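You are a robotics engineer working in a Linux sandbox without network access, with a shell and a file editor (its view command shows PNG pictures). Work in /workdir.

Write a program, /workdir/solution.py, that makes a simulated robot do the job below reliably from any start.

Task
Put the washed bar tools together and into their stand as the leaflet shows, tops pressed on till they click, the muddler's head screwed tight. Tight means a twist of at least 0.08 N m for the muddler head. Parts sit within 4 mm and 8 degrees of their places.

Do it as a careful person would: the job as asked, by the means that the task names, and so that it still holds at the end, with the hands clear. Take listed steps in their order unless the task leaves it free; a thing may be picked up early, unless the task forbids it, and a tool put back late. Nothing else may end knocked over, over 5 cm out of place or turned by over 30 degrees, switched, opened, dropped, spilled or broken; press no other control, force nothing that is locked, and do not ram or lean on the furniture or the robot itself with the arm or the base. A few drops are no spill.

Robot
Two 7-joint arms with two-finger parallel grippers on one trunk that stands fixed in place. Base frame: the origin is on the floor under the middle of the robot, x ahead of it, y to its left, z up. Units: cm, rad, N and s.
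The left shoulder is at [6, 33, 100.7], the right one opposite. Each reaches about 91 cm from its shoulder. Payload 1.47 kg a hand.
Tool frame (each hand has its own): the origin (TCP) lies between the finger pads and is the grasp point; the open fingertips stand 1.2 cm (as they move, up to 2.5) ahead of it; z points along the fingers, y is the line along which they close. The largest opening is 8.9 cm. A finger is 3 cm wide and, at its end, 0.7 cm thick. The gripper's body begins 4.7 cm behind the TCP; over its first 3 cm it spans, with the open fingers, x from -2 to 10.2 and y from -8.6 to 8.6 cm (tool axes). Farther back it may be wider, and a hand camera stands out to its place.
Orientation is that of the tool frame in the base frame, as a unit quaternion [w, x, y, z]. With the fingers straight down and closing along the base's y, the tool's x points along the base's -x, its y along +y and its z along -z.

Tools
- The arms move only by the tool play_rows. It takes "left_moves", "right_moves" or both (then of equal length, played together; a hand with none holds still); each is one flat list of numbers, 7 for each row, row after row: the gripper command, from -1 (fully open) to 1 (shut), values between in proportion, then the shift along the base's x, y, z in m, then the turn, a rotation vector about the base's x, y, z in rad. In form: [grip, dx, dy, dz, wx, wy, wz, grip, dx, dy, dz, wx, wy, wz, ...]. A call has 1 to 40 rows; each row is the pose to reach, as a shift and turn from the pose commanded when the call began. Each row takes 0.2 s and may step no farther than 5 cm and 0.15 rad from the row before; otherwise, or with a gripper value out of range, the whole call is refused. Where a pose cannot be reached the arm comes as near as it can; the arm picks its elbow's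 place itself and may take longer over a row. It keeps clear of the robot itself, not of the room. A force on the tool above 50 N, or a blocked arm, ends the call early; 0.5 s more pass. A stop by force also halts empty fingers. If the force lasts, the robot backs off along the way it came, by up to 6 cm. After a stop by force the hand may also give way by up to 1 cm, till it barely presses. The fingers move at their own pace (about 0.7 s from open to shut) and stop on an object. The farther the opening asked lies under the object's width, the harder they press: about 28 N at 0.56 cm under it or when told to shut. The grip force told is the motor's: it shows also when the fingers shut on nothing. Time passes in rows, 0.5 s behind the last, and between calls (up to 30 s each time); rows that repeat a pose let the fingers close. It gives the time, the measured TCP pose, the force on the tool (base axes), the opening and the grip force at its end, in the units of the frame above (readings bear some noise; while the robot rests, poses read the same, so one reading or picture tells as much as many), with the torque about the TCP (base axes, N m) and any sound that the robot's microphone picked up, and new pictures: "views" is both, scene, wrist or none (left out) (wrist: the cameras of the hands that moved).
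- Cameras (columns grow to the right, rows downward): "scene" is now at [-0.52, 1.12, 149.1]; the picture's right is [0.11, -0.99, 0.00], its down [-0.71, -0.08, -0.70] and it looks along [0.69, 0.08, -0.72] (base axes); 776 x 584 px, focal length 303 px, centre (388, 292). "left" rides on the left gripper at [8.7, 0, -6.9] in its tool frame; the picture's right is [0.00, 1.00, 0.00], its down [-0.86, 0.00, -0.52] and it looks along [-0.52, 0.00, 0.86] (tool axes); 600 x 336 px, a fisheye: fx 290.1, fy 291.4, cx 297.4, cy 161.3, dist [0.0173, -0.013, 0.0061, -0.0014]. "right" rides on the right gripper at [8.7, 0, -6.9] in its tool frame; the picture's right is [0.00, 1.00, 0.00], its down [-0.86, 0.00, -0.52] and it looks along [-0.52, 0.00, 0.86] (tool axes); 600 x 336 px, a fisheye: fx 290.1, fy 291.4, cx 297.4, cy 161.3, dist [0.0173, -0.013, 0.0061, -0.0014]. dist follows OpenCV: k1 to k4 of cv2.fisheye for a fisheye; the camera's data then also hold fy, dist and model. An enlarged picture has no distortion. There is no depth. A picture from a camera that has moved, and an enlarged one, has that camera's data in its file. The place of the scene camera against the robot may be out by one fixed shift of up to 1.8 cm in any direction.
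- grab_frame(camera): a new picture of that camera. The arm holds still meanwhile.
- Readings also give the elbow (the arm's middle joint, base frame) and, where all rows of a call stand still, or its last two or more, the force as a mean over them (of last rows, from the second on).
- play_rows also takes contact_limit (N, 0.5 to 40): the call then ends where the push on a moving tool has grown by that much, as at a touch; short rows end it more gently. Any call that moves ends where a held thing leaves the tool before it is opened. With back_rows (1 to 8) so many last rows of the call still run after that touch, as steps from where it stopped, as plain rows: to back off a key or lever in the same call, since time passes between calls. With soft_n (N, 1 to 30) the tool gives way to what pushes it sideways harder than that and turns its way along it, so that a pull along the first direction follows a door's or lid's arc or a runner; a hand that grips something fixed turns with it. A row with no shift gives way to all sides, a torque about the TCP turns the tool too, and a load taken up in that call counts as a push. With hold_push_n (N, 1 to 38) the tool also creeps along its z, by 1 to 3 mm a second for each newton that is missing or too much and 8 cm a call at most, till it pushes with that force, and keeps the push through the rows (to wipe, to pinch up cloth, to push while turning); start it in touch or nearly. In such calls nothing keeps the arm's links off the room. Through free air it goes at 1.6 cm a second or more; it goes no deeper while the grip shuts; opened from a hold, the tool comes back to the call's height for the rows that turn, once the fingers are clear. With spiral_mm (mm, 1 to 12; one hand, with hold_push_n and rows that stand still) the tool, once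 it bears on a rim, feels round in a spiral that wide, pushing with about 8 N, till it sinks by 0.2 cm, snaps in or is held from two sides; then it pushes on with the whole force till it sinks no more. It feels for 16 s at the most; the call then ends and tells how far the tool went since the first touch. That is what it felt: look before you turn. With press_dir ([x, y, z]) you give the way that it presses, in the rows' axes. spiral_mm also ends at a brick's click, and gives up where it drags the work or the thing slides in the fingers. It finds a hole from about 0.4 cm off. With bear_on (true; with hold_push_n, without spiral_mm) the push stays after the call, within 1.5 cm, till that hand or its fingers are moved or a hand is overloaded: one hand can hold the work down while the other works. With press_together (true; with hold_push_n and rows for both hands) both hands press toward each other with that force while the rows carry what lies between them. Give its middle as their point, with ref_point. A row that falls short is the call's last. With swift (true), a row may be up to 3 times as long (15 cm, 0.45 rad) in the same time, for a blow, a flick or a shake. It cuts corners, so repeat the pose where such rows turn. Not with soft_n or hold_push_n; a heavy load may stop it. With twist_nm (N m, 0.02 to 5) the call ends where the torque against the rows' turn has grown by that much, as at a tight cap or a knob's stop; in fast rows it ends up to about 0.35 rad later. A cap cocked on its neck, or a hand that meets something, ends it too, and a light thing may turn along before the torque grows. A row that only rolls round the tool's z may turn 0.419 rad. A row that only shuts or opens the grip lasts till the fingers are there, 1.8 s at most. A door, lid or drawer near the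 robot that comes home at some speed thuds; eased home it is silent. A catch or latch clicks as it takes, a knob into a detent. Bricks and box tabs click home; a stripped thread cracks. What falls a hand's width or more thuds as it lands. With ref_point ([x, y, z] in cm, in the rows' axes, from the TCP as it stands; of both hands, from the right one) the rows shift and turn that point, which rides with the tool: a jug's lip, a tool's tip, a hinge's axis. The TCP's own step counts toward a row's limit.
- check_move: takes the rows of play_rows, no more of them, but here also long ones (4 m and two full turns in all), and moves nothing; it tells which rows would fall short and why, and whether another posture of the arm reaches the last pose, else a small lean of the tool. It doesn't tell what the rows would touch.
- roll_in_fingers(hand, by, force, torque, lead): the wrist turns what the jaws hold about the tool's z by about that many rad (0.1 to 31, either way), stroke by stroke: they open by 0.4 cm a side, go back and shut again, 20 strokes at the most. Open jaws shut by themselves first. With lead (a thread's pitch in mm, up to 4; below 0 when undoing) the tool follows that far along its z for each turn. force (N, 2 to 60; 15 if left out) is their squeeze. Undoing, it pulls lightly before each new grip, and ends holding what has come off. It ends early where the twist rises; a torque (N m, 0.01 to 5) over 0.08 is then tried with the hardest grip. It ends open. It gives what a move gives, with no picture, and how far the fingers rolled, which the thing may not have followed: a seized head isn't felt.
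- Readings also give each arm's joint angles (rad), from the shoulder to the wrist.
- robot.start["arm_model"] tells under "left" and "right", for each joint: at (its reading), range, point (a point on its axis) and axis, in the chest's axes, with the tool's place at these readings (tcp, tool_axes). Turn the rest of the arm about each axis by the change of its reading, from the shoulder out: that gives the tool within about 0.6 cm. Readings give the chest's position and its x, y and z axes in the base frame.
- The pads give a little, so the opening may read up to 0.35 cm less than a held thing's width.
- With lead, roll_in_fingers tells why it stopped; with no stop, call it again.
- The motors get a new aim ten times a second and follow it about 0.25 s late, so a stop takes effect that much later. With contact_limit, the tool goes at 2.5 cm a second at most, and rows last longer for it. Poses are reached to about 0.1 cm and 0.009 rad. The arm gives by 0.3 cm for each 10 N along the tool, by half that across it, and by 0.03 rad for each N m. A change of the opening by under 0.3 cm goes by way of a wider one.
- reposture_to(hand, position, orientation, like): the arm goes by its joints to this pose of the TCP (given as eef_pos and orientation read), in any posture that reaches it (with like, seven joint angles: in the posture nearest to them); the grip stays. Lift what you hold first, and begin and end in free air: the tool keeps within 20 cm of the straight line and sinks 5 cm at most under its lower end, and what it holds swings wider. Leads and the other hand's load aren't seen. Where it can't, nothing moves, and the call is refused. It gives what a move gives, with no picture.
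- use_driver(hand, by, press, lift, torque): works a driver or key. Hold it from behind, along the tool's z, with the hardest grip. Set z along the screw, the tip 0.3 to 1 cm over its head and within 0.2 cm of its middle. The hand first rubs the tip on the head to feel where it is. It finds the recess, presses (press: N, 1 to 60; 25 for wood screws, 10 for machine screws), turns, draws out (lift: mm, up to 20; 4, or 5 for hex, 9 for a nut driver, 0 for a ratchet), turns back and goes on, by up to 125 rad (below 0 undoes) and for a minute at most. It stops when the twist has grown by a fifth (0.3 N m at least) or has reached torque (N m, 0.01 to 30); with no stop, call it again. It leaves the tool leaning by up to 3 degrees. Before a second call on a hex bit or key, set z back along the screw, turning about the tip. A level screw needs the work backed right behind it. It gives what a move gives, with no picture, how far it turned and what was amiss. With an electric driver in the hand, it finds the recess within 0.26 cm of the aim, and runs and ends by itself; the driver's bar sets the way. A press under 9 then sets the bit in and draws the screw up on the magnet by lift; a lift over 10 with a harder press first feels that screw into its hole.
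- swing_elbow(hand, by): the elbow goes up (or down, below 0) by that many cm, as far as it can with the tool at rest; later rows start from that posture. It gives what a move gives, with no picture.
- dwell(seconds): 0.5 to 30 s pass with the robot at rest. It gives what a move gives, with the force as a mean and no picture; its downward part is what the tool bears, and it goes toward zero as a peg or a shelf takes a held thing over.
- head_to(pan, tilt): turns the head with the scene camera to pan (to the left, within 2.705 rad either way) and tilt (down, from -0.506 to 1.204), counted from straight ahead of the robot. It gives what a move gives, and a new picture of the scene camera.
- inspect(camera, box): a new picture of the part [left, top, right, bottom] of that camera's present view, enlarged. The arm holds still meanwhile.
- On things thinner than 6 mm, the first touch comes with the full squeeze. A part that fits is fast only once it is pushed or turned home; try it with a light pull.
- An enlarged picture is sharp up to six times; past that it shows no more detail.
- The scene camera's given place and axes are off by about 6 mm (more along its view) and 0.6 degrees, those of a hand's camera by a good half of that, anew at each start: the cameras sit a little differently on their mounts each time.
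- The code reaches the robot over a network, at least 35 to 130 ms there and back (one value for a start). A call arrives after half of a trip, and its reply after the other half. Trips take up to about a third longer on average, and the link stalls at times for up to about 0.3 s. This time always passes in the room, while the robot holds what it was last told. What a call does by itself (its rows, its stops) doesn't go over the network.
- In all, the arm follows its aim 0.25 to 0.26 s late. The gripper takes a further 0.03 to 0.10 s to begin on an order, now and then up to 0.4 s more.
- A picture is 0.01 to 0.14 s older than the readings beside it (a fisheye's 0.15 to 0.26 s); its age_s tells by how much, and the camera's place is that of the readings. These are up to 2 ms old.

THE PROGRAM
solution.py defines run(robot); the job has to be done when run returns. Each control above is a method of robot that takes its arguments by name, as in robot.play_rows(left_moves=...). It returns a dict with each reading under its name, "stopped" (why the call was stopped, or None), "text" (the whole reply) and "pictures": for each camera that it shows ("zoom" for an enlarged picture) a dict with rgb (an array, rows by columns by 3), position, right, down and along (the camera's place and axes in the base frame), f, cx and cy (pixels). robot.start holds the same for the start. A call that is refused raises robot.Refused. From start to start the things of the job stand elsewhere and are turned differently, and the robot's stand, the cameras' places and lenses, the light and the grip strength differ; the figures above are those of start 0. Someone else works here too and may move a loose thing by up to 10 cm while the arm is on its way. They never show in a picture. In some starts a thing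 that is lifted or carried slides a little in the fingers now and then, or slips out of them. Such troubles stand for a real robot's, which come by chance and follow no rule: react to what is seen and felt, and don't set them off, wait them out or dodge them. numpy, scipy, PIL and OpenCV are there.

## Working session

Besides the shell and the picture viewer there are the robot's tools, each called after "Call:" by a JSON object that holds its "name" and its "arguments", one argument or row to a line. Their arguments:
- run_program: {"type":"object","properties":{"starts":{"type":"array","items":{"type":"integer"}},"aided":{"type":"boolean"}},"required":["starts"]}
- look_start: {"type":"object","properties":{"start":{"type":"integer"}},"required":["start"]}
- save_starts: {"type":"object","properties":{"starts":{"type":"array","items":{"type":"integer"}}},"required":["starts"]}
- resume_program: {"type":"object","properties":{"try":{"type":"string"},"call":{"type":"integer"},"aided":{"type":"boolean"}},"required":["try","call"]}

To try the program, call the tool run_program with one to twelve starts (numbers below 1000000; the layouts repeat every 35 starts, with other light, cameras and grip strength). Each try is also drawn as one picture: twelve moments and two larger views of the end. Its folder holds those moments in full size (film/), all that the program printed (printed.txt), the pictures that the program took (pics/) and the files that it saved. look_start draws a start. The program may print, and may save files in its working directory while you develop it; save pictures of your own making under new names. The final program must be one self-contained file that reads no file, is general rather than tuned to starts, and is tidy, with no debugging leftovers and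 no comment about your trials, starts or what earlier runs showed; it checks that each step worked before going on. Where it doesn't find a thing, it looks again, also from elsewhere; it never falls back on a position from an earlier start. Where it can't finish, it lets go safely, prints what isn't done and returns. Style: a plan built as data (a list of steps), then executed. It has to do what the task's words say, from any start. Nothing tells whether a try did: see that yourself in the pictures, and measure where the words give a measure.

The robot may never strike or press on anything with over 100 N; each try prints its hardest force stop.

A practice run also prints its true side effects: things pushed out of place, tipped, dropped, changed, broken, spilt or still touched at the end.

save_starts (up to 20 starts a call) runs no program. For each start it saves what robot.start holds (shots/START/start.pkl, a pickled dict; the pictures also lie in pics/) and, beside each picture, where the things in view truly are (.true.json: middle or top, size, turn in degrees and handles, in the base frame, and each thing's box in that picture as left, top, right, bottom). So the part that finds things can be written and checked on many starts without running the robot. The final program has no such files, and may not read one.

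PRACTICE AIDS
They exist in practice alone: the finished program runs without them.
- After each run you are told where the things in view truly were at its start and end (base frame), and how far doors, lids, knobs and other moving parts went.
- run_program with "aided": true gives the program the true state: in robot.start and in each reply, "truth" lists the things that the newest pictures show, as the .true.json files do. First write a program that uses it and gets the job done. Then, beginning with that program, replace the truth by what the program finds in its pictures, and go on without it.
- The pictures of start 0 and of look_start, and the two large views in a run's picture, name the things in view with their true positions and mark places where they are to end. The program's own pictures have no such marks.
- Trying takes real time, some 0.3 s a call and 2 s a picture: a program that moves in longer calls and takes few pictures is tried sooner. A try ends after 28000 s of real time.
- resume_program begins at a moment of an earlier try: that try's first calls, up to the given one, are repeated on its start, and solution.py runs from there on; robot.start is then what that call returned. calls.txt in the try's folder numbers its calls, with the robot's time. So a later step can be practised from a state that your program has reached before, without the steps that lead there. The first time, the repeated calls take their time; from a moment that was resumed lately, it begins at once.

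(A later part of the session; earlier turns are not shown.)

```bash
cd /workdir/dev; cat src/p7_job.py
```

```text
# --------------------------------------------------------------------------
# Looking around
# --------------------------------------------------------------------------

SEARCHES = 2


class Lookout:
    """Finds the things, and finds them again when they have moved."""

    def __init__(self, eyes, world, planner):
        self.eyes, self.world, self.planner = eyes, world, planner
        self.frames, self.first_views = [], []

    def from_head(self):
        """Enlarged views of the two halves of the work area."""
        return [self.eyes.part('scene', frame) for frame in self.frames]

    def retire(self, hand):
        hand.rise(110)
        hand.swing(parked(hand), EASY_POSTURE)

    def from_above(self, hand, points):
        """Views straight down on each of the points."""
        views = []
        for point in points:
            R = attitude(hand.heading_to(point), 30)
            hand.move(Pose(point - R @ self.eyes.on_tool[hand.name].p, R).at_height(104))
            self.eyes.steady()
            views.append(self.eyes.whole(hand.name))
        return views

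    def sweep(self, hand):
        """Views of the hand's half of the work area."""
        tour = ((-11, 29), (7, 29), (7, 9), (-11, 9))
        return self.from_above(hand, [self.world.stand.pose.p + [x, hand.side * y, 0] for x, y in tour])

    def around_stand(self, hand):
        """Enlarged views of the stand from three sides."""
        views, stand = [], self.world.stand
        for aside, pitch in ((-35, 35), (0, 48), (35, 35)):
            hand.move(self.eyes.aim_at(hand, stand.middle + 2 * UP, hand.heading_to(stand.middle) + aside, pitch, 102))
            self.eyes.steady()
            views.append(self.eyes.part(hand.name, (150, 0, 450, 280)))
        return views

    def around_point(self, point, reach):
        """Enlarged views of a place from above and from the sides, taken by the nearest hand that can."""
        views, space = [], Space(self.world)
        for hand in sorted(self.world.hands, key=lambda hand: norm(point - hand.arm.shoulder)):
            for aside, pitch in ((0, 35), (-45, 55), (45, 55), (0, 62)):
                tool = self.eyes.aim_at(hand, point, hand.heading_to(point) + aside, pitch, 104)
                path = len(views) < 3 and self.planner.route(hand, hand.aim, hand.joints, tool, hand.gap, space)[0]
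                if path:
                    with contextlib.suppress(Blocked):
                        hand.move(*path)
                    self.eyes.steady()
                    views.append(self.eyes.zoom(hand.name, point + corners([-reach, -reach, -2], [reach, reach, 4])))
            if not is_parked(hand):
                self.retire(hand)
        return views

    def survey(self):
        """Find the stand, set the cameras right by it, and find everything else."""
        world, stand, rack = self.world, self.world.stand, self.world.rack
        for pan, tilt in ((0, 0.75), (0.3, 0.6), (-0.3, 0.9)):
            for camera in self.eyes.cameras.values():
                camera.mount = Pose()
            wide = self.eyes.turn_head(pan, tilt)
            stand.pose = world.find_block(stand, [wide], np.array([45, -25]), np.array([90, 25]))
            if not stand.pose:
                continue
            self.frames = [self.eyes.frame('scene', stand.pose.p + corners([-22, y, -4], [20, y + 50, 8]))
                           for y in (-4, -46)]
            halves, above, close = self.from_head(), [], []
            for hand in world.hands:
                above += self.sweep(hand)
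                close += self.around_stand(hand)
                self.retire(hand)
            calibrate(stand, close + halves)
            if min(likeness(stand.shape, stand.pose, [view]) for view in close + halves) > LIKELY:
                found = world.find_block(rack, halves, *world.area()) or world.find_block(rack, above, *world.area())
                if found:
                    break
        else:
            raise Trouble('the stand and the rack are not both in sight')
        for name in BYSTANDERS:
            low, high = (stand.pose.p[:2] + corner for corner in BYSTANDERS[name])
            world.assign(world.standing_guesses(world[name], [wide], low, high), [wide, *halves])
        rack.pose = world.refit(rack, halves + above, found).pose
        stand.anchor, rack.anchor, self.first_views = stand.pose, rack.pose, halves
        self.identify(halves + above)

    def identify(self, views):
        """Find the missing things in the views."""
        world = self.world
        head = [view for view in views if view.camera.name == 'scene']
        world.assign([(thing, goal.pose) for thing in world.missing() for goal in world.homes(thing)], views)
        for group in (head, [view for view in views if view not in head]):
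            world.assign([guess for thing in world.missing() if thing.name not in RACKED
                          for guess in world.standing_guesses(thing, group, *world.search_area(thing))], views)

    def hunt(self, thing, head):
        """Look closely wherever a part may have fallen, till it is found."""
        world, best, area = self.world, Fit(None, 0.45 if thing.searches else 0.6), self.world.area(6)
        for view, first in zip(head, self.first_views):
            view.novel = view.changes(first) & view.open_ground(*area) & first.open_ground(*area)
        for point, doubt in world.suspect_points(thing, head):
            close = self.around_point(point, thing.shape.bound + doubt)
            for view in close:
                view.novel = view.open_ground(*area, point[2])
            best = best_of([best, world.fit_fallen(thing, head, close, point)])
            if best.score > GOOD:
                break
        stayed = bool(best.pose) and not thing.astray and norm(best.pose.p - thing.last_pose.p) < 0.6
        thing.pose, thing.astray, thing.faint = best.pose, False, stayed

    def keep_track(self):
        """With both hands parked, check the whole scene, and search for what has gone."""
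        world, head = self.world, self.from_head()
        for block in (world.stand, world.rack):
            world.track_block(block, head)
        for thing in world.check(world.on_counter(), head):
            thing.lose()
        sought, views = [thing for thing in world.missing() if thing.searches < SEARCHES], list(head)
        for thing in [thing for thing in sought if thing.astray]:
            self.hunt(thing, head)
            thing.searches += 1
        self.identify(views)
        for thing in sought:
            if not thing.pose and thing.last_pose and thing.name not in BYSTANDERS:
                self.hunt(thing, head)
        for hand in world.hands:
            if not all(thing.pose for thing in sought):
                views += self.sweep(hand)
                self.retire(hand)
                self.identify(views)
        for thing in world.missing():
            thing.searches += 1
            if thing.name in BYSTANDERS:
                thing.pose, thing.faint = thing.last_pose, True

    def glance(self, hand):
        """Make sure that what the hand's camera shows of the counter is as it was."""
        self.eyes.steady()
        world = self.world
        near = [thing for thing in world.on_counter() if thing.name in LOOSE or norm(thing.middle - hand.pose.p) < 35]
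        gone = world.check([*near, world.stand, world.rack], [self.eyes.whole(hand.name)])
        for thing in gone:
            if thing.anchor:
                thing.faint = True
            else:
                thing.lose()
        if gone:
            raise Trouble('no longer in place: ' + ', '.join(thing.name for thing in gone))

    def close_ups(self, hand, points):
        """An enlarged view of the points from the hand, then one from the head, made to agree on the nearer block."""
        world = self.world
        block = min((world.stand, world.rack), key=lambda b: b.shape.solid.distance(b.pose.local(points)).min())
        near = block.shape.solid.distance(block.pose.local(points)).min() < 1
        self.eyes.steady()
        view = self.eyes.zoom(hand.name, points)
        if near:
            world.follow_block(block, view)
        yield view
        view = self.eyes.zoom('scene', points)
        if near:
            register(view, block, world.known(block))
        yield view

    def confirm(self, hand, thing):
        """Look closely at a thing that rests under the hand, and note just where it is."""
        views = []
        for view in self.close_ups(hand, np.vstack([thing.cloud(), around(thing.pose.p, 3)])):
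            views.append(view)
            found = self.world.refit(thing, views)
            if found.score > GOOD and not askew(thing.pose):
                break
        if found.score > LIKELY and self.world.reversed(thing, found.pose, views[:1]):
            thing.pose = end_for_end(thing.shape, found.pose)
            raise Trouble(f'the {thing.name} is the other way round')
        if found.score > DOUBTFUL:
            thing.pose = found.pose
        elif not thing.faint:
            thing.lose()
            raise Trouble(f'the {thing.name} is not where it was')

    def look_over(self):
        """Look at all that stands in the stand from two sides, and forget what is not there."""
        world, views = self.world, self.from_head()
        for hand in world.hands:
            hand.move(self.eyes.aim_at(hand, world.stand.middle + 6 * UP, hand.heading_to(world.stand.middle), 50, 112))
            self.eyes.steady()
            views.append(self.eyes.zoom(hand.name, np.vstack([world.stand.cloud(), world.stand.cloud() + 14 * UP])))
            self.retire(hand)
        for thing in world.check([world[name] for name in LOOSE + RACKED if world.in_place(world[name])], views):
            thing.lose()
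        if world.missing():
            for thing in world.missing():
                thing.searches = 0
            self.keep_track()


# --------------------------------------------------------------------------
# Handling the parts
# --------------------------------------------------------------------------

# Where to try a part's foot, from where the pictures put it.
TAPS = [(0, 0), (0, 0), *(about_z(angle)[:2, 0] * radius for radius in (0.17, 0.34)
                          for angle in (0, 180, 60, 240, 120, 300))]
SIGHT_HEIGHT, FREE_AIR = 2.4, 116.0
PRESS_FORCES = (14, 20, 26)
THREAD_PITCH = 0.15
FULL_THREAD = 1080
FIRM_TORQUE, LEAST_TORQUE = 0.15, 0.1


class Job:
    def __init__(self, robot):
        self.link = Link(robot)
        self.hands = [Hand(self.link, name) for name in ('left', 'right')]
        self.world = World(self.hands)
        self.eyes = Eyes(self.link, self.hands)
        self.planner = Planner(self.world)
        self.lookout = Lookout(self.eyes, self.world, self.planner)
        self.fastened, self.screwed = set(), 0

    def begin(self):
        for hand in self.hands:
            hand.swing(parked(hand), EASY_POSTURE)
        self.lookout.survey()

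    def other_arm(self, hand):
        other = self.hands[hand is self.hands[0]]
        return arm_clouds(other, other.pose, other.gap, other.joints)

    @contextlib.contextmanager
    def trying(self, way):
        """Remember a way on which the arm is blocked, so that another is planned next time."""
        try:
            yield
        except Blocked:
            self.planner.failed.append(way.tool)
            raise

    def reach(self, way, thing):
        """Bring the open hand from its parking place round a thing; returns how the grip had to shift."""
        hand, planned = way.hand, thing.pose
        path, posture = self.planner.approach(way, self.other_arm(hand))
        if not path:
            raise Blocked(f'there is no clear way to the {thing.name}')
        hand.swing(path[-1], posture)
        hand.move(*path[-2::-1], opening=way.opening)
        self.lookout.glance(hand)
        if hand.feel(way.hover.p - hand.aim.p, 4, 0.5):
            self.missed(thing, way.tool, 'the hand met something over it')
        self.lookout.confirm(hand, thing)
        self.lookout.glance(hand)
        pinch = planned.local(way.tool.apply([0, 0, 1.5]))[2] * UP
        shift = thing.pose.apply(pinch) - planned.apply(pinch)
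        if norm(shift) > max(0.3, way.room - 0.3) or thing.pose.axis @ planned.axis < 0.97:
            raise Trouble(f'the {thing.name} is not as it seemed from afar')
        hand.move(way.hover + shift)
        hand.way_out = way.hover + shift
        if not hand.feel(way.tool.p - way.hover.p, 4, 0.5):
            hand.trim(np.zeros(3), way.tool.p + shift, 0.08)
        elif norm(way.tool.p + shift - hand.pose.p) < 0.3 and askew(planned):
            hand.move(hand.aim + 0.1 * UP)
        else:
            self.missed(thing, way.tool, 'the fingers met something on their way to it')
        return shift

    def missed(self, thing, tool, why):
        """Give up a grip; the thing is then looked at anew."""
        self.planner.failed.append(tool)
        thing.lose(astray=True)
        raise Trouble(f'no grip on the {thing.name}: {why}')

    def close_on(self, hand, thing, width):
        hand.grip(0)
        if not width - 0.45 < hand.gap < width + 0.3 or hand.gap < 0.12:
            self.missed(thing, hand.aim, f'the fingers closed to {hand.gap} cm where it is {width} cm wide')

    def withdraw(self, hand):
        """Open the hand and draw it back from the part it was at."""
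        if hand.way_out:
            hand.load = None
            hand.grip(hand.free_opening)
            way_out, hand.way_out = hand.way_out, None
            hand.move(way_out)

    def park(self, hand):
        self.withdraw(hand)
        if not is_parked(hand):
            path, _ = self.planner.way_home(hand, hand.aim, hand.joints, hand.gap, self.other_arm(hand))
            if path:
                hand.move(*path)
            self.lookout.retire(hand)

    def touch_down(self, hand):
        """Bring the fingertips all but onto the surface, if that is near, so that they get round a thin part."""
        if Space(self.world).over_surfaces(hand.pose.apply(gripper(hand.gap).skin)).min() < 0.5:
            if hand.feel(-0.7 * UP, 3, 0.08):
                hand.move(hand.aim + 0.08 * UP)

    def fetch(self, thing, transfer):
        hand, lift, pose = transfer.pick.hand, self.world.sunk(thing) + LIFT, thing.pose
        hand.free_opening = transfer.pick.opening
        hand.origin = next((home for home in self.world.homes(thing) if norm(home.pose.p - pose.p) < 0.6),
                           Goal(None, pose.p, 0, pose.R))
        self.reach(transfer.pick, thing)
        if transfer.grip.width < 1.5 and askew(pose):
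            self.touch_down(hand)
        self.close_on(hand, thing, transfer.grip.width)
        hand.take(thing)
        self.fastened.discard(thing)
        self.lift(hand, lift)
        hand.way_out = None

    def lift(self, hand, height):
        """Draw the load straight up, going on after a passing jolt; if it is held fast, let it down again."""
        start = hand.aim.p[2]
        for _ in range(3):
            if not hand.feel((start + height - hand.aim.p[2]) * UP, 10, 0.4):
                return
            if norm(hand.reading('wrist_force')) > 9:
                break
        hand.feel((start - hand.aim.p[2]) * UP, 14, 0.3)
        raise Trouble(f'the {hand.load.name} does not come free')

    def line_up(self, hand, goal, height, aside=(0, 0)):
        """Hold the load as it is to rest, but this high over the rim; returns how far it had to be moved."""
        part, place = hand.pose @ hand.hold, goal.pose
        R = turn(np.cross(part.axis, place.axis))
        if hand.load.shape.blade and goal.base:
            R = about_z(wrapped(place.yaw - Pose(R=R @ part.R).yaw, 180)) @ R
        foot = place.p + [*aside, goal.depth + height]
        hand.move(hand.aim.turned(R, part.p) + (foot - part.p))
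        hand.trim(hand.hold.p, foot, 0.15 * min(height, 1))
        return max(norm(level(foot - part.p)), norm(rotvec(R)) * 5)

    def sight(self, hand, goal):
        """Look at the load and at where it is to go."""
        thing = hand.load
        points = [thing.cloud(), around(goal.pose.p + goal.depth * UP, 3)]
        points += [around(goal.host.pose.p + 3 * UP, 3)] if goal.host else []
        views = list(self.lookout.close_ups(hand, np.vstack(points)))
        self.world.refit_load(hand, views)
        if self.world.reversed(thing, thing.pose, views[:1]) and goal is not hand.origin:
            origin = end_for_end(thing.shape, hand.origin.pose)
            hand.hold = hand.first_hold = end_for_end(thing.shape, hand.hold)
            hand.origin = Goal(None, origin.p, 0, origin.R)
            raise Trouble(f'the {thing.name} is the other way round')
        if goal.host:
            found = self.world.refit(goal.host, views, reaches=(0.15, 0.08, 0.05))
            if found.score > LIKELY:
                goal.host.pose = found.pose

    def short_of(self, hand, goal):
        return (hand.pose @ hand.hold).p[2] - goal.pose.p[2]

    def lower(self, hand, goal):
        """Let the load down till it meets something; True unless that was the rim, which then tells its height."""
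        hand.feel(-(self.short_of(hand, goal) + 0.6) * UP, 3, 0.15)
        over_rim = self.short_of(hand, goal) - goal.depth
        if not goal.base or over_rim < -0.45:
            return True
        hand.hold = hand.pose.inverse() @ (hand.pose @ hand.hold + -max(0, over_rim) * UP)
        return False

    def seat(self, hand, goal):
        """Push the load lightly home; True if it is so far in that it may be let go."""
        if goal.base and self.short_of(hand, goal) > 0.25:
            hand.feel(-(self.short_of(hand, goal) + 0.3) * UP, 7, 0.15)
        return self.short_of(hand, goal) < max(0.6, goal.depth / 2)

    def press(self, hand, goal):
        """Press the load down till it clicks; True if it did."""
        for force in PRESS_FORCES:
            if 'snap' not in self.link.sounds:
                hand.play([hand.aim] * 10, hold_push_n=force, press_dir=[0, 0, -1])
        hand.move(hand.aim + 0.03 * max(0, hand.reading('wrist_force')[2] - 2) * UP)
        return 'snap' in self.link.sounds and 'pop' not in self.link.sounds

    def bring_over(self, hand, goal, heading):
        """Carry the load to over its goal, and see how it sits in the fingers; returns the way to the goal."""
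        for _ in range(5):
            way, path = self.planner.delivery(hand, goal, heading)
            if not path:
                hand.feel((FREE_AIR - hand.aim.p[2]) * UP, 4, 2)
                hand.swing(way.tool.at_height(FREE_AIR), way.posture)
                continue
            there = norm(path[-1].p - hand.aim.p) < 2 and norm(rotvec(path[-1].R @ hand.aim.R.T)) < 0.2
            if not (there or hand.carry(*path)):
                self.world.refit_load(hand, list(self.lookout.close_ups(hand, hand.load.cloud())))
                continue
            self.line_up(hand, goal, SIGHT_HEIGHT)
            self.sight(hand, goal)
            if self.line_up(hand, goal, SIGHT_HEIGHT) < 0.35:
                return way
        raise Trouble(f'the {hand.load.name} does not line up with its place')

    def deliver(self, hand, goal, heading, clicks=False):
        """Carry the load to its goal, seat it and let go of it."""
        thing = hand.load
        for aside in TAPS:
            way = self.bring_over(hand, goal, heading)
            heading = bearing(way.tool.axis)
            self.line_up(hand, goal, 0.3, aside)
            self.link.sounds.clear()
            if self.lower(hand, goal) and (self.press if clicks else self.seat)(hand, goal):
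                break
            hand.feel((goal.depth + SIGHT_HEIGHT - self.short_of(hand, goal)) * UP, 12, 0.3)
        else:
            raise Trouble(f'the {thing.name} does not go in')
        if clicks:
            self.fastened.add(thing)
        hand.free_opening, hand.way_out = way.opening, hand.aim + (way.hover.p - way.tool.p)
        self.withdraw(hand)
        if goal.pose.tilt > 5:
            thing.lose(astray=True)
        else:
            thing.pose, thing.faint = Pose(goal.pose.p, about_z(thing.pose.yaw)), False
            self.lookout.confirm(hand, thing)

    def convey(self, thing, transfer, clicks=False):
        with self.trying(transfer.pick):
            self.fetch(thing, transfer)
        with self.trying(transfer.place):
            self.deliver(transfer.pick.hand, transfer.goal, bearing(transfer.place.tool.axis), clicks)

    def make_room(self, plan, *busy):
        """Make a plan with plan(ignored things), or None; loose parts that cramp it are moved aside first."""
        found = plan(())
        if least_room(found) >= FAIR:
            return found
        waiting = [thing for thing in self.world.known(*busy) if thing.name in LOOSE and thing.on_counter()]
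        ideal = waiting and plan(waiting)
        if least_room(ideal) < least_room(found) + 0.3:
            return found
        sweep = [piece for way in ways_of(ideal) for piece in sweep_of(way)]
        moved = [self.set_aside(thing, sweep) for thing in waiting
                 if thing.pose and is_swept(thing.cloud(), sweep, AMPLE)]
        if not all(thing.pose for thing in busy):
            raise Trouble(f'the {busy[0].name} is out of sight')
        return plan(()) if any(moved) else found

    def set_aside(self, thing, sweep):
        """Move a loose part out of an arm's sweep; False if there is no way to."""
        spots = list(itertools.islice(self.planner.free_spots(thing, sweep=sweep), 4))
        transfers = itertools.chain((self.planner.transfer(thing, spot) for spot in spots),
                                    (self.planner.rescue(thing, spot) for spot in spots[:1]))
        transfer = next(filter(None, transfers), None)
        if transfer:
            self.convey(thing, transfer)
            self.park(transfer.pick.hand)
            self.lookout.keep_track()
        return bool(transfer)

    def put(self, thing, clicks=False):
        """Bring a part to its place, or, if no one grip does that, a step nearer to it."""
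        goal = self.world.goal(thing)
        transfer = (self.make_room(functools.partial(self.planner.transfer, thing, goal), thing)
                    or self.make_room(functools.partial(self.planner.rescue, thing, goal), thing))
        if not transfer:
            raise Stuck(f'no grip on the {thing.name} keeps clear of the other things')
        self.convey(thing, transfer, clicks and transfer.goal is goal)

    def press_on(self, thing):
        self.put(thing, clicks=True)

    def twist(self, turner, holder, head):
        """The torque (N m) with which the turning hand tightens the head against the holding hand."""
        self.eyes.steady()
        torques = [hand.reading('torque') + np.cross(hand.pose.p - head.pose.p, hand.reading('wrist_force')) / 100
                   for hand in (turner, holder)]
        return (torques[0] - torques[1])[2] / 2

    def tighten(self, turner, holder, head):
        """Turn on by small steps; True once the twist is firm, or stays high enough while the fingers slip."""
        twists = []
        for _ in range(10):
            turner.play([turner.aim.turned(about_z(-angle), head.pose.p) for angle in (1, 2)])
            twists.append(self.twist(turner, holder, head))
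            if twists[-1] >= FIRM_TORQUE:
                return True
        return min(np.median(twists[-6:]), twists[-1]) >= LEAST_TORQUE

    def screw(self, head):
        """Hold the handle with one hand, and turn its head with the other till it is tight."""
        if not self.world.in_place(head):
            return self.put(head)
        handle, width = self.world.goal(head).host, 2 * head.shape.radius
        ways = self.make_room(functools.partial(self.planner.screwing, head, handle), head, handle)
        if not ways:
            raise Stuck('the two hands find no room at the muddler')
        hold, way = ways
        holder, turner = hold.hand, way.hand
        holder.free_opening, turner.free_opening = hold.opening, way.opening
        with self.trying(hold):
            self.reach(hold, handle)
        self.close_on(holder, handle, 2 * handle.shape.radius)
        with self.trying(way):
            start = way.tool + self.reach(way, head)
        arc = [start.turned(about_z(-angle), head.pose.p) + -angle / 360 * THREAD_PITCH * UP
               for angle in np.linspace(0, way.arc, int(way.arc / 7) + 2)]
        for _ in range(int(2 * FULL_THREAD / way.arc)):
            self.close_on(turner, head, width)
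            stiff = turner.play(arc[1:], twist_nm=FIRM_TORQUE)
            if stiff and self.screwed > FULL_THREAD / 4 and self.tighten(turner, holder, head):
                self.fastened.add(head)
                head.pose = head.pose + -FULL_THREAD / 360 * THREAD_PITCH * UP
                return
            back = [pose for pose in arc[::-1] if wrapped(pose.yaw - turner.aim.yaw) > 0]
            if stiff and self.screwed <= FULL_THREAD / 4:
                turner.play(back)  # It has started askew: undo this stroke.
                back = []
            self.screwed += way.arc
            turner.grip(width + 0.9)
            turner.play(back)
        raise Trouble('it does not get tight')

    def put_back(self, hand):
        if hand.load and not hand.way_out:
            self.deliver(hand, hand.origin, bearing(hand.pose.axis))

    def let_go(self, hand):
        """Let a load that has no place down on what is under it."""
        if hand.load and not hand.way_out:
            thing, hand.way_out = hand.load, hand.aim
            hand.feel((COUNTER - thing.cloud()[:, 2].min() - 0.5) * UP, 2, 0.3)
            hand.load = None
            thing.lose(astray=True)

    def tidy_up(self):
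        """Put back whatever is still held, and park the hands."""
        for hand in sorted(self.hands, key=lambda hand: -hand.pose.p[2]):
            for action in (self.put_back, self.let_go, self.park):
                try:
                    action(hand)
                except Trouble as trouble:
                    print(trouble)
            self.park(hand)

    def safely(self, action, *arguments):
        """Do something and tidy up, whatever comes of it; returns the trouble that it met, or None."""
        try:
            action(*arguments)
        except Exception as trouble:
            print(trouble)
            return trouble
        finally:
            self.tidy_up()
```

```bash
cd /workdir/dev; cat src/p8_plan.py; cat src/p3_shapes.py
```

```text
# --------------------------------------------------------------------------
# The plan
# --------------------------------------------------------------------------

Step = namedtuple('Step', 'action part')
BACK_ROWS = [
    Step(Job.put, 'body'),
    Step(Job.press_on, 'top'),
    Step(Job.press_on, 'cap'),
    Step(Job.put, 'stirrer 2'),
    Step(Job.put, 'julep'),
    Step(Job.put, 'stirrer 1'),
    Step(Job.put, 'reamer'),
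    Step(Job.put, 'handle'),
    Step(Job.put, 'bottle'),
    Step(Job.press_on, 'pourer'),
    Step(Job.put, 'head'),
    Step(Job.screw, 'head'),
]
FRONT_ROW = [
    Step(Job.put, 'large thimble'),
    Step(Job.put, 'small thimble'),
    Step(Job.put, 'pick 1'),
    Step(Job.put, 'pick 2'),
    Step(Job.put, 'pick 3'),
    Step(Job.put, 'pick 4'),
]
PLAN = BACK_ROWS + FRONT_ROW
# The front row bars the way to the muddler, so the back rows are checked and mended before it is begun.
ROUNDS = (BACK_ROWS, PLAN, PLAN, PLAN)
ATTEMPTS = 6
PATIENCE = 4500  # s


def is_done(job, step):
    thing = job.world[step.part]
    return job.world.in_place(thing) and (step.action is Job.put or thing in job.fastened)


def is_ready(job, step):
    """Whether the step's part is in sight, and what it goes on is in place."""
    thing = job.world[step.part]
    host = job.world.goal(thing).host
    return thing.pose and (not host or job.world.in_place(host))


def attempt(job, step):
    """Try a step once, and look at what has come of it; False if there is no use in trying again for now."""
    if job.link.readings['t'] > PATIENCE:
        raise Trouble('the job takes too long')
    trouble = job.safely(step.action, job, job.world[step.part])
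    job.safely(job.lookout.keep_track)
    return not isinstance(trouble, Stuck)


def run(robot):
    job = Job(robot)
    try:
        job.begin()
        for steps in ROUNDS:
            for step in steps:
                for _ in range(ATTEMPTS):
                    if is_done(job, step) or not is_ready(job, step) or not attempt(job, step):
                        break
            job.safely(job.lookout.look_over)
            if all(is_done(job, step) for step in PLAN):
                break
    except Exception as trouble:
        print(f'stopped: {trouble}')
    undone = [f'{step.action.__name__} {step.part}' for step in PLAN if not is_done(job, step)]
    print('not done: ' + ', '.join(undone) if undone else 'all done')

# --------------------------------------------------------------------------
# The shapes of the things
# --------------------------------------------------------------------------

COUNTER = 80.0
HOLE_DEPTH = 3.2


def circle(radius, step):
    """Unit vectors round the z axis, about step apart at this radius."""
    a = np.linspace(0, 2 * np.pi, int(2 * np.pi * radius / step) + 6, endpoint=False)
    return np.c_[np.cos(a), np.sin(a), np.zeros_like(a)]


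# Bounds on log(red / green), log(blue / green) and log(brightness / the picture's median).
COLOURS = {
    'brass': ((0.1, 0.7), (-2.6, -0.6), (-1.6, 9)), 'yellow': ((0.05, 0.45), (-9, -1.25), (-1, 9)),
    'wood': ((0.28, 0.75), (-1.4, -0.5), (-1.5, 0.5)), 'dark wood': ((0.2, 0.9), (-1.1, -0.12), (-9, -0.25)),
    'red glass': ((0.28, 2.0), (-1.3, 0.0), (-9, 0.3)), 'red': ((0.65, 9), (-0.7, 0.2), (-1.2, 9)),
    'cream': ((-0.05, 0.35), (-0.75, 0.05), (-1, 9)), 'white': ((-0.08, 0.25), (-0.55, 0.1), (-0.6, 9)),
    'steel': ((-0.12, 0.24), (-0.55, 0.12), (-1.3, 9)), 'green': ((-9, 0.05), (-9, -0.45), (-9, 9)),
    'black': ((-0.3, 0.4), (-0.6, 0.3), (-9, -0.8)),
}
VIVID = ('red', 'yellow')
Mark = namedtuple('Mark', 'height colour')


class Turned:
    """A turned part: its profile (height, radius) from the foot up, the corners (by number) or other circles
    that show all round, and its colours as (from height, to height, name). It may have a blade on its end, or a
    hollow: the height of its open end, and the height and radius of a circle that shows through that end alone.
    A band of a vivid colour is its mark.
    """

    def __init__(self, profile, rings=(), colours=(), blade=None, hollow=None):
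        self.z, self.r = np.array([(profile[0][0], 0), *profile, (profile[-1][0], 0)], float).T
        self.z += 1e-5 * np.arange(len(self.z))
        self.rings, self.colours, self.blade = rings, colours, blade
        self.mark = next((Mark((low + high) / 2, colour) for low, high, colour in colours if colour in VIVID), None)
        self.hollow = hollow and Hollow(*hollow, self.r.max() - 0.25)
        self.normals = unit(np.c_[np.diff(self.z), -np.diff(self.r)])
        self.skin, self.skin_normals = self._surface(0.45 if self.r.max() < 4 else 0.9)
        self.length, self.radius = self.skin[:, 2].max(), max(self.r.max(), self.skin[:, 1].max())
        self.centre, self.bound = self.length / 2 * UP, np.hypot(self.length / 2, self.radius)

    def radius_at(self, z):
        return np.interp(z, self.z[1:-1], self.r[1:-1], left=0, right=0)

    def sag(self, axes):
        """How far the lowest point lies under the middle, for each direction of the axis."""
        return (norm(axes[:, :2])[:, None] * self.r - axes[:, 2:] * (self.z - self.length / 2)).max(1)

    def depth(self, points):
        """How far each point lies inside."""
        return self.radius_at(points[:, 2]) - norm(points[:, :2])

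    def _surface(self, step):
        points, normals = [self.z[-1] * UP[None]], [UP[None]]
        for z0, z1, r0, r1, (out, up) in zip(self.z, self.z[1:], self.r, self.r[1:], self.normals):
            for t in np.linspace(0, 1, int(np.hypot(z1 - z0, r1 - r0) / step) + 1, endpoint=False):
                r = r0 + t * (r1 - r0)
                c = circle(r, step)
                points.append(r * c + (z0 + t * (z1 - z0)) * UP)
                normals.append(out * c + up * UP)
        if self.blade:
            points.append(self.blade.outward(self.blade.disc.skin))
            normals.append(unit(self.blade.disc.skin_normals @ self.blade.axes.T))
        return np.vstack(points), np.vstack(normals)

    def patches(self, eye):
        """For each band of colour, some points on it that face the eye."""
        facing = self.skin[(unit(eye - self.skin) * self.skin_normals).sum(1) > 0.35]
        for low, high, colour in self.colours:
            points = facing[(facing[:, 2] > low) & (facing[:, 2] < high)]
            yield colour, points[np.linspace(0, len(points) - 1, min(len(points), 24)).astype(int)]

    def edges(self, eye, step):
        """Points on the edges that show from the eye, and the edges' directions."""
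        points, tangents = [], []
        reach, facing = np.hypot(eye[0], eye[1]) + 1e-9, np.arctan2(eye[1], eye[0])
        for z0, z1, r0, r1, (out, up) in zip(self.z, self.z[1:], self.r, self.r[1:], self.normals):
            cosine = (r0 - up * (eye[2] - z0) / out) / reach if out > 0.01 else 2
            if abs(cosine) < 1:
                n = int(np.hypot(z1 - z0, r1 - r0) / step) + 1
                t = (np.arange(n)[:, None] + 0.5) / n
                for a in (facing + np.arccos(cosine), facing - np.arccos(cosine)):
                    c = np.array([np.cos(a), np.sin(a), 0])
                    a0, a1 = r0 * c + z0 * UP, r1 * c + z1 * UP
                    points.append(a0 + t * (a1 - a0))
                    tangents.append(np.tile(unit(a1 - a0), (n, 1)))
        corners = list(zip(self.z[1:-1], self.r[1:-1]))
        for i, (z, r) in enumerate(corners + [ring for ring in self.rings if isinstance(ring, tuple)]):
            c = circle(r, step)
            if i < len(corners) and i not in self.rings:
                front = [out * (c @ eye - r) + up * (eye[2] - z) > 0 for out, up in self.normals[i:i + 2]]
                c = c[front[0] != front[1]]
            points.append(r * c + z * UP)
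            tangents.append(np.c_[-c[:, 1], c[:, 0], c[:, 2]])
        points, tangents = np.vstack(points), np.vstack(tangents)
        shown = ~self.hides(points, eye, -0.04)
        points, tangents = [points[shown]], [tangents[shown]]
        if self.blade:
            rim, along = self.blade.disc.edges(self.blade.inward(eye), step)
            points.append(self.blade.outward(rim))
            tangents.append(along @ self.blade.axes.T)
        return np.vstack(points), np.vstack(tangents)

    def hides(self, points, eye, margin=0.0):
        """Which points have this part between them and the eye."""
        way = unit(eye - points) + 1e-9
        t = (self.z[1:-1] - points[:, 2:]) / way[:, 2:]
        crossings = points[:, None, :2] + t[..., None] * way[:, None, :2]
        hidden = ((t > 0.1) & (norm(crossings) < self.r[1:-1] + margin)).any(1)
        t = -(points[:, :2] * way[:, :2]).sum(1) / (way[:, :2] ** 2).sum(1)
        nearest = points + np.maximum(t, 0.2)[:, None] * way
        radius = self.radius_at(nearest[:, 2])
        hidden |= (radius > 0) & (norm(nearest[:, :2]) < radius + margin)
        if self.blade:
            hidden |= self.blade.disc.hides(self.blade.inward(points), self.blade.inward(eye), margin)
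        return hidden


class Hollow(namedtuple('Hollow', 'end height radius mouth')):
    def edges(self, eye, step):
        c, part_way = circle(self.radius, step), (self.end - self.height) / (eye[2] - self.height + 1e-9)
        c = c[(norm(self.radius * c + part_way * level(eye - self.radius * c)) < self.mouth) & (0 < part_way < 1)]
        return self.radius * c + self.height * UP, np.cross(UP, c)


class Stretch:
    """A stretch of a part, given by the height of its middle and half its length."""

    def __init__(self, shape, height, half):
        self.shape, self.height, self.half, self.skin = shape, height, half, shape.skin

    def edges(self, eye, step):
        points, tangents = self.shape.edges(eye, step)
        within = np.abs(points[:, 2] - self.height) < self.half
        return points[within], tangents[within]

    def patches(self, eye):
        return ()


class Blade:
    """A disc or lens, narrowed by a factor, that faces along a part's x with its middle at a height."""

    def __init__(self, disc, narrowing, height):
        self.disc = disc
        self.axes = np.array([[0, 0, 1], [narrowing, 0, 0], [0, 1, 0]], float)
        self.origin = np.array([-disc.length / 2, 0, height])

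    def outward(self, points):
        return points @ self.axes.T + self.origin

    def inward(self, points):
        return (points - self.origin) @ np.linalg.inv(self.axes).T


def lens(half_thickness, radius):
    return Turned([(half_thickness * (np.sin(a) - np.sin(-1.35)), radius * np.cos(a))
                   for a in np.linspace(-1.35, 1.35, 9)])


Hole = namedtuple('Hole', 'x y radius')


class Block:
    """A block with holes in its top; the origin lies in the top, x points away from the robot."""

    def __init__(self, low, high, height, holes):
        self.low, self.high, self.height = np.array(low), np.array(high), height
        self.holes = {name: Hole(*hole) for name, hole in holes.items()}
        self.solid = Boxes([box([*low, -height], [*high, 0])])
        self.skin = self.solid.skin
        self.centre, self.bound = self.solid.centres[0], norm(self.solid.halves[0])

    def seat(self, name, depth):
        """The point that lies this deep in the hole of this name."""
        hole = self.holes[name]
        return np.array([hole.x, hole.y, -depth])

    def depth(self, points):
        """How far each point lies inside."""
        off_holes = [np.maximum(norm(points[:, :2] - [hole.x, hole.y]) - hole.radius, -HOLE_DEPTH - points[:, 2])
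                     for hole in self.holes.values()]
        return np.min([-self.solid.distance(points), *off_holes], 0)

    def patches(self, eye):
        return ()

    def edges(self, eye, step):
        points, tangents = [], []
        for hole in self.holes.values():
            c = circle(hole.radius, step)
            points.append(hole.radius * c + [hole.x, hole.y, 0])
            tangents.append(np.c_[-c[:, 1], c[:, 0], c[:, 2]])
        (x0, y0), (x1, y1) = self.low, self.high
        corners = np.array([[x0, y0, 0], [x1, y0, 0], [x1, y1, 0], [x0, y1, 0]])
        for a, b in zip(corners, np.roll(corners, 1, 0)):
            t = np.linspace(0.02, 0.98, int(norm(b - a) / step / 2))[:, None]
            points.append(a + t * (b - a))
            tangents.append(np.tile(unit(b - a), (len(t), 1)))
        return np.vstack(points), np.vstack(tangents)

    def hides(self, points, eye, margin=0.0):
        return self.solid.hides(points, eye, -0.03)


SYRUP = [(0, 2.5), (10.7, 2.5), (13.3, 1.25), (15.3, 1.25)]
SHAPES = {
    'stand': Block((-8.2, -14.6), (7.8, 11.0), height=4.0, holes={
        'body': (3.4, 7.2, 2.6), 'julep': (6, 0, 0.66), 'stirrer 1': (6, -6.8, 0.5), 'stirrer 2': (6, -12.2, 0.5),
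        'bottle': (0, 0, 2.0), 'handle': (0, -6.4, 1.2), 'reamer': (0, -12.2, 0.95),
        'large thimble': (-5.2, 8.2, 1.8), 'small thimble': (-5.8, 3.0, 1.4), 'pick 1': (-6.2, -2.0, 0.265),
        'pick 2': (-6.2, -5.6, 0.265), 'pick 3': (-6.2, -9.2, 0.265), 'pick 4': (-6.2, -12.8, 0.265)}),
    'rack': Block((-23.7, -5.5), (1.75, 5.5), height=3.8, holes={
        'julep': (0, 0, 0.66), 'stirrer 1': (-6.05, 3.5, 0.5), 'stirrer 2': (-6.05, -3.5, 0.5),
        'pick 1': (-16.9, 3.5, 0.265), 'pick 2': (-16.9, -3.5, 0.265), 'pick 3': (-11.5, 3.5, 0.265),
        'pick 4': (-11.5, -3.5, 0.265), 'pourer': (-22.0, 3.5, 0.68), 'spare': (-22.0, -3.5, 0.9)}),
    'body': Turned([(0, 2.27), (9.8, 2.83)], [1], [(1, 9.5, 'brass')]),
    'top': Turned([(0, 2.36), (0.65, 2.4), (0.7, 2.8), (1.5, 2.85), (2.3, 2.65), (3.0, 2.35), (3.7, 1.27),
                   (4.95, 1.27), (5.1, 1.12)], [8], [(1, 5.2, 'brass')]),
    'cap': Turned([(0, 1.57), (2.0, 1.57), (2.1, 1.44)], [2, (0, 1.38)], [(0.3, 2.2, 'brass')], hollow=(0, 1.5, 1.38)),
    'bottle': Turned([(0, 1.9), (5.7, 1.9), (6.8, 1.68), (7.85, 1.05), (9.6, 1.05)], [1, 4, (3.3, 1.9), (9.6, 0.66)],
                     [(0.3, 3.1, 'red glass'), (3.5, 5.5, 'cream'), (5.9, 9.5, 'red glass')]),
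    'pourer': Turned([(0, 0.43), (0.2, 0.55), (1.3, 0.55), (1.3, 1.02), (2.3, 1.02), (2.3, 0.38), (4.5, 0.2)], [4, 6],
                     [(1.4, 4.6, 'steel')]),
    'handle': Turned([(0, 1.1), (12.33, 1.1), (12.43, 1.05), (12.43, 0.38), (13.7, 0.38), (13.8, 0.31)], [2, 5],
                     [(0.5, 12, 'dark wood')]),
    'head': Turned([(0, 1.35), (2.3, 1.35), (2.6, 1.12)], [1], [(0.3, 2.7, 'white')], hollow=(0, 0.01, 0.42)),
    'reamer': Turned([(0, 0.83), (8, 0.83), (8, 1.62), (9.2, 1.62), (11.3, 1.05), (12.6, 0.2)], [],
                     [(0.5, 7.5, 'wood'), (8.2, 12.4, 'yellow')]),
    'large thimble': Turned([(0, 1.55), (0.15, 1.7), (6.6, 1.7)], [2], [(0.5, 6.5, 'steel')], hollow=(6.6, 0.4, 1.6)),
    'small thimble': Turned([(0, 1.15), (0.15, 1.3), (5.4, 1.3)], [2], [(0.5, 5.3, 'steel')], hollow=(5.4, 0.4, 1.2)),
    'pick': Turned([(0, 0.1), (0.5, 0.17), (7.65, 0.17), (7.65, 0.59), (8.65, 0.59), (9, 0.24)], [4, 5],
                   [(7.9, 9.1, 'red')]),
    'stirrer': Turned([(0, 0.25), (0.15, 0.4), (4.1, 0.4), (4.5, 0.27), (15.2, 0.27)], [], [(0.5, 18.5, 'brass')],
                      Blade(lens(0.25, 1.8), 0.6, 16.9)),
    'julep': Turned([(0, 0.42), (0.15, 0.57), (8.4, 0.57), (9, 0.35)], [], [(0.5, 8.5, 'black')],
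                    Blade(Turned([(0, 2.48), (0.2, 2.48)], [0, 1]), 1, 11.5)),
    'red syrup': Turned(SYRUP, [(5.3, 2.5), (9.1, 2.5)], [(0.3, 4.5, 'red glass'), (9.5, 12.5, 'red glass')]),
    'green syrup': Turned(SYRUP, [(5.3, 2.5), (9.1, 2.5)], [(0.3, 4.5, 'green'), (9.5, 12.5, 'green')]),
    'carafe': Turned([(0, 5.15), (3, 5.45), (11.1, 3.55), (11.1, 5.1), (11.6, 5.1), (11.6, 1.95), (18.75, 5.7)],
                     [4, 6], [(12, 18.7, 'cream')]),
    'kettle': Turned([(0, 8.8), (2, 8.8), (2, 8.1), (21.3, 5.9), (23.8, 2)], [1, 3], [(0.2, 1.9, 'black')]),
    'cup': Turned([(0, 3), (2.5, 4.7), (6.45, 5.5)], [2]),
}


class Thing:
    """A named thing and where it is believed to be (None while that is unknown).

    A faint thing is one that was missed in a picture although it had not moved. One that is astray may lie at any
    tilt, and one that has tumbled may stand on either end. A block's pose follows the close views of the hand that
    works at it; its anchor is where the head sees it.
    """

    def __init__(self, name, pose=None):
        self.name, self.pose, self.last_pose, self.anchor = name, pose, None, None
        self.faint, self.astray, self.tumbled, self.searches = False, False, False, 0
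        self.kind = name.rstrip(' 1234')
        self.shape = SHAPES[self.kind]

    @property
    def middle(self):
        return self.pose.apply(self.shape.centre)

    def cloud(self):
        return self.pose.apply(self.shape.skin)

    def lose(self, astray=False):
        self.last_pose, self.pose, self.astray, self.searches = self.pose, None, astray, 0

    def on_counter(self):
        return isinstance(self.shape, Turned) and self.cloud()[:, 2].min() < COUNTER + 0.3
```

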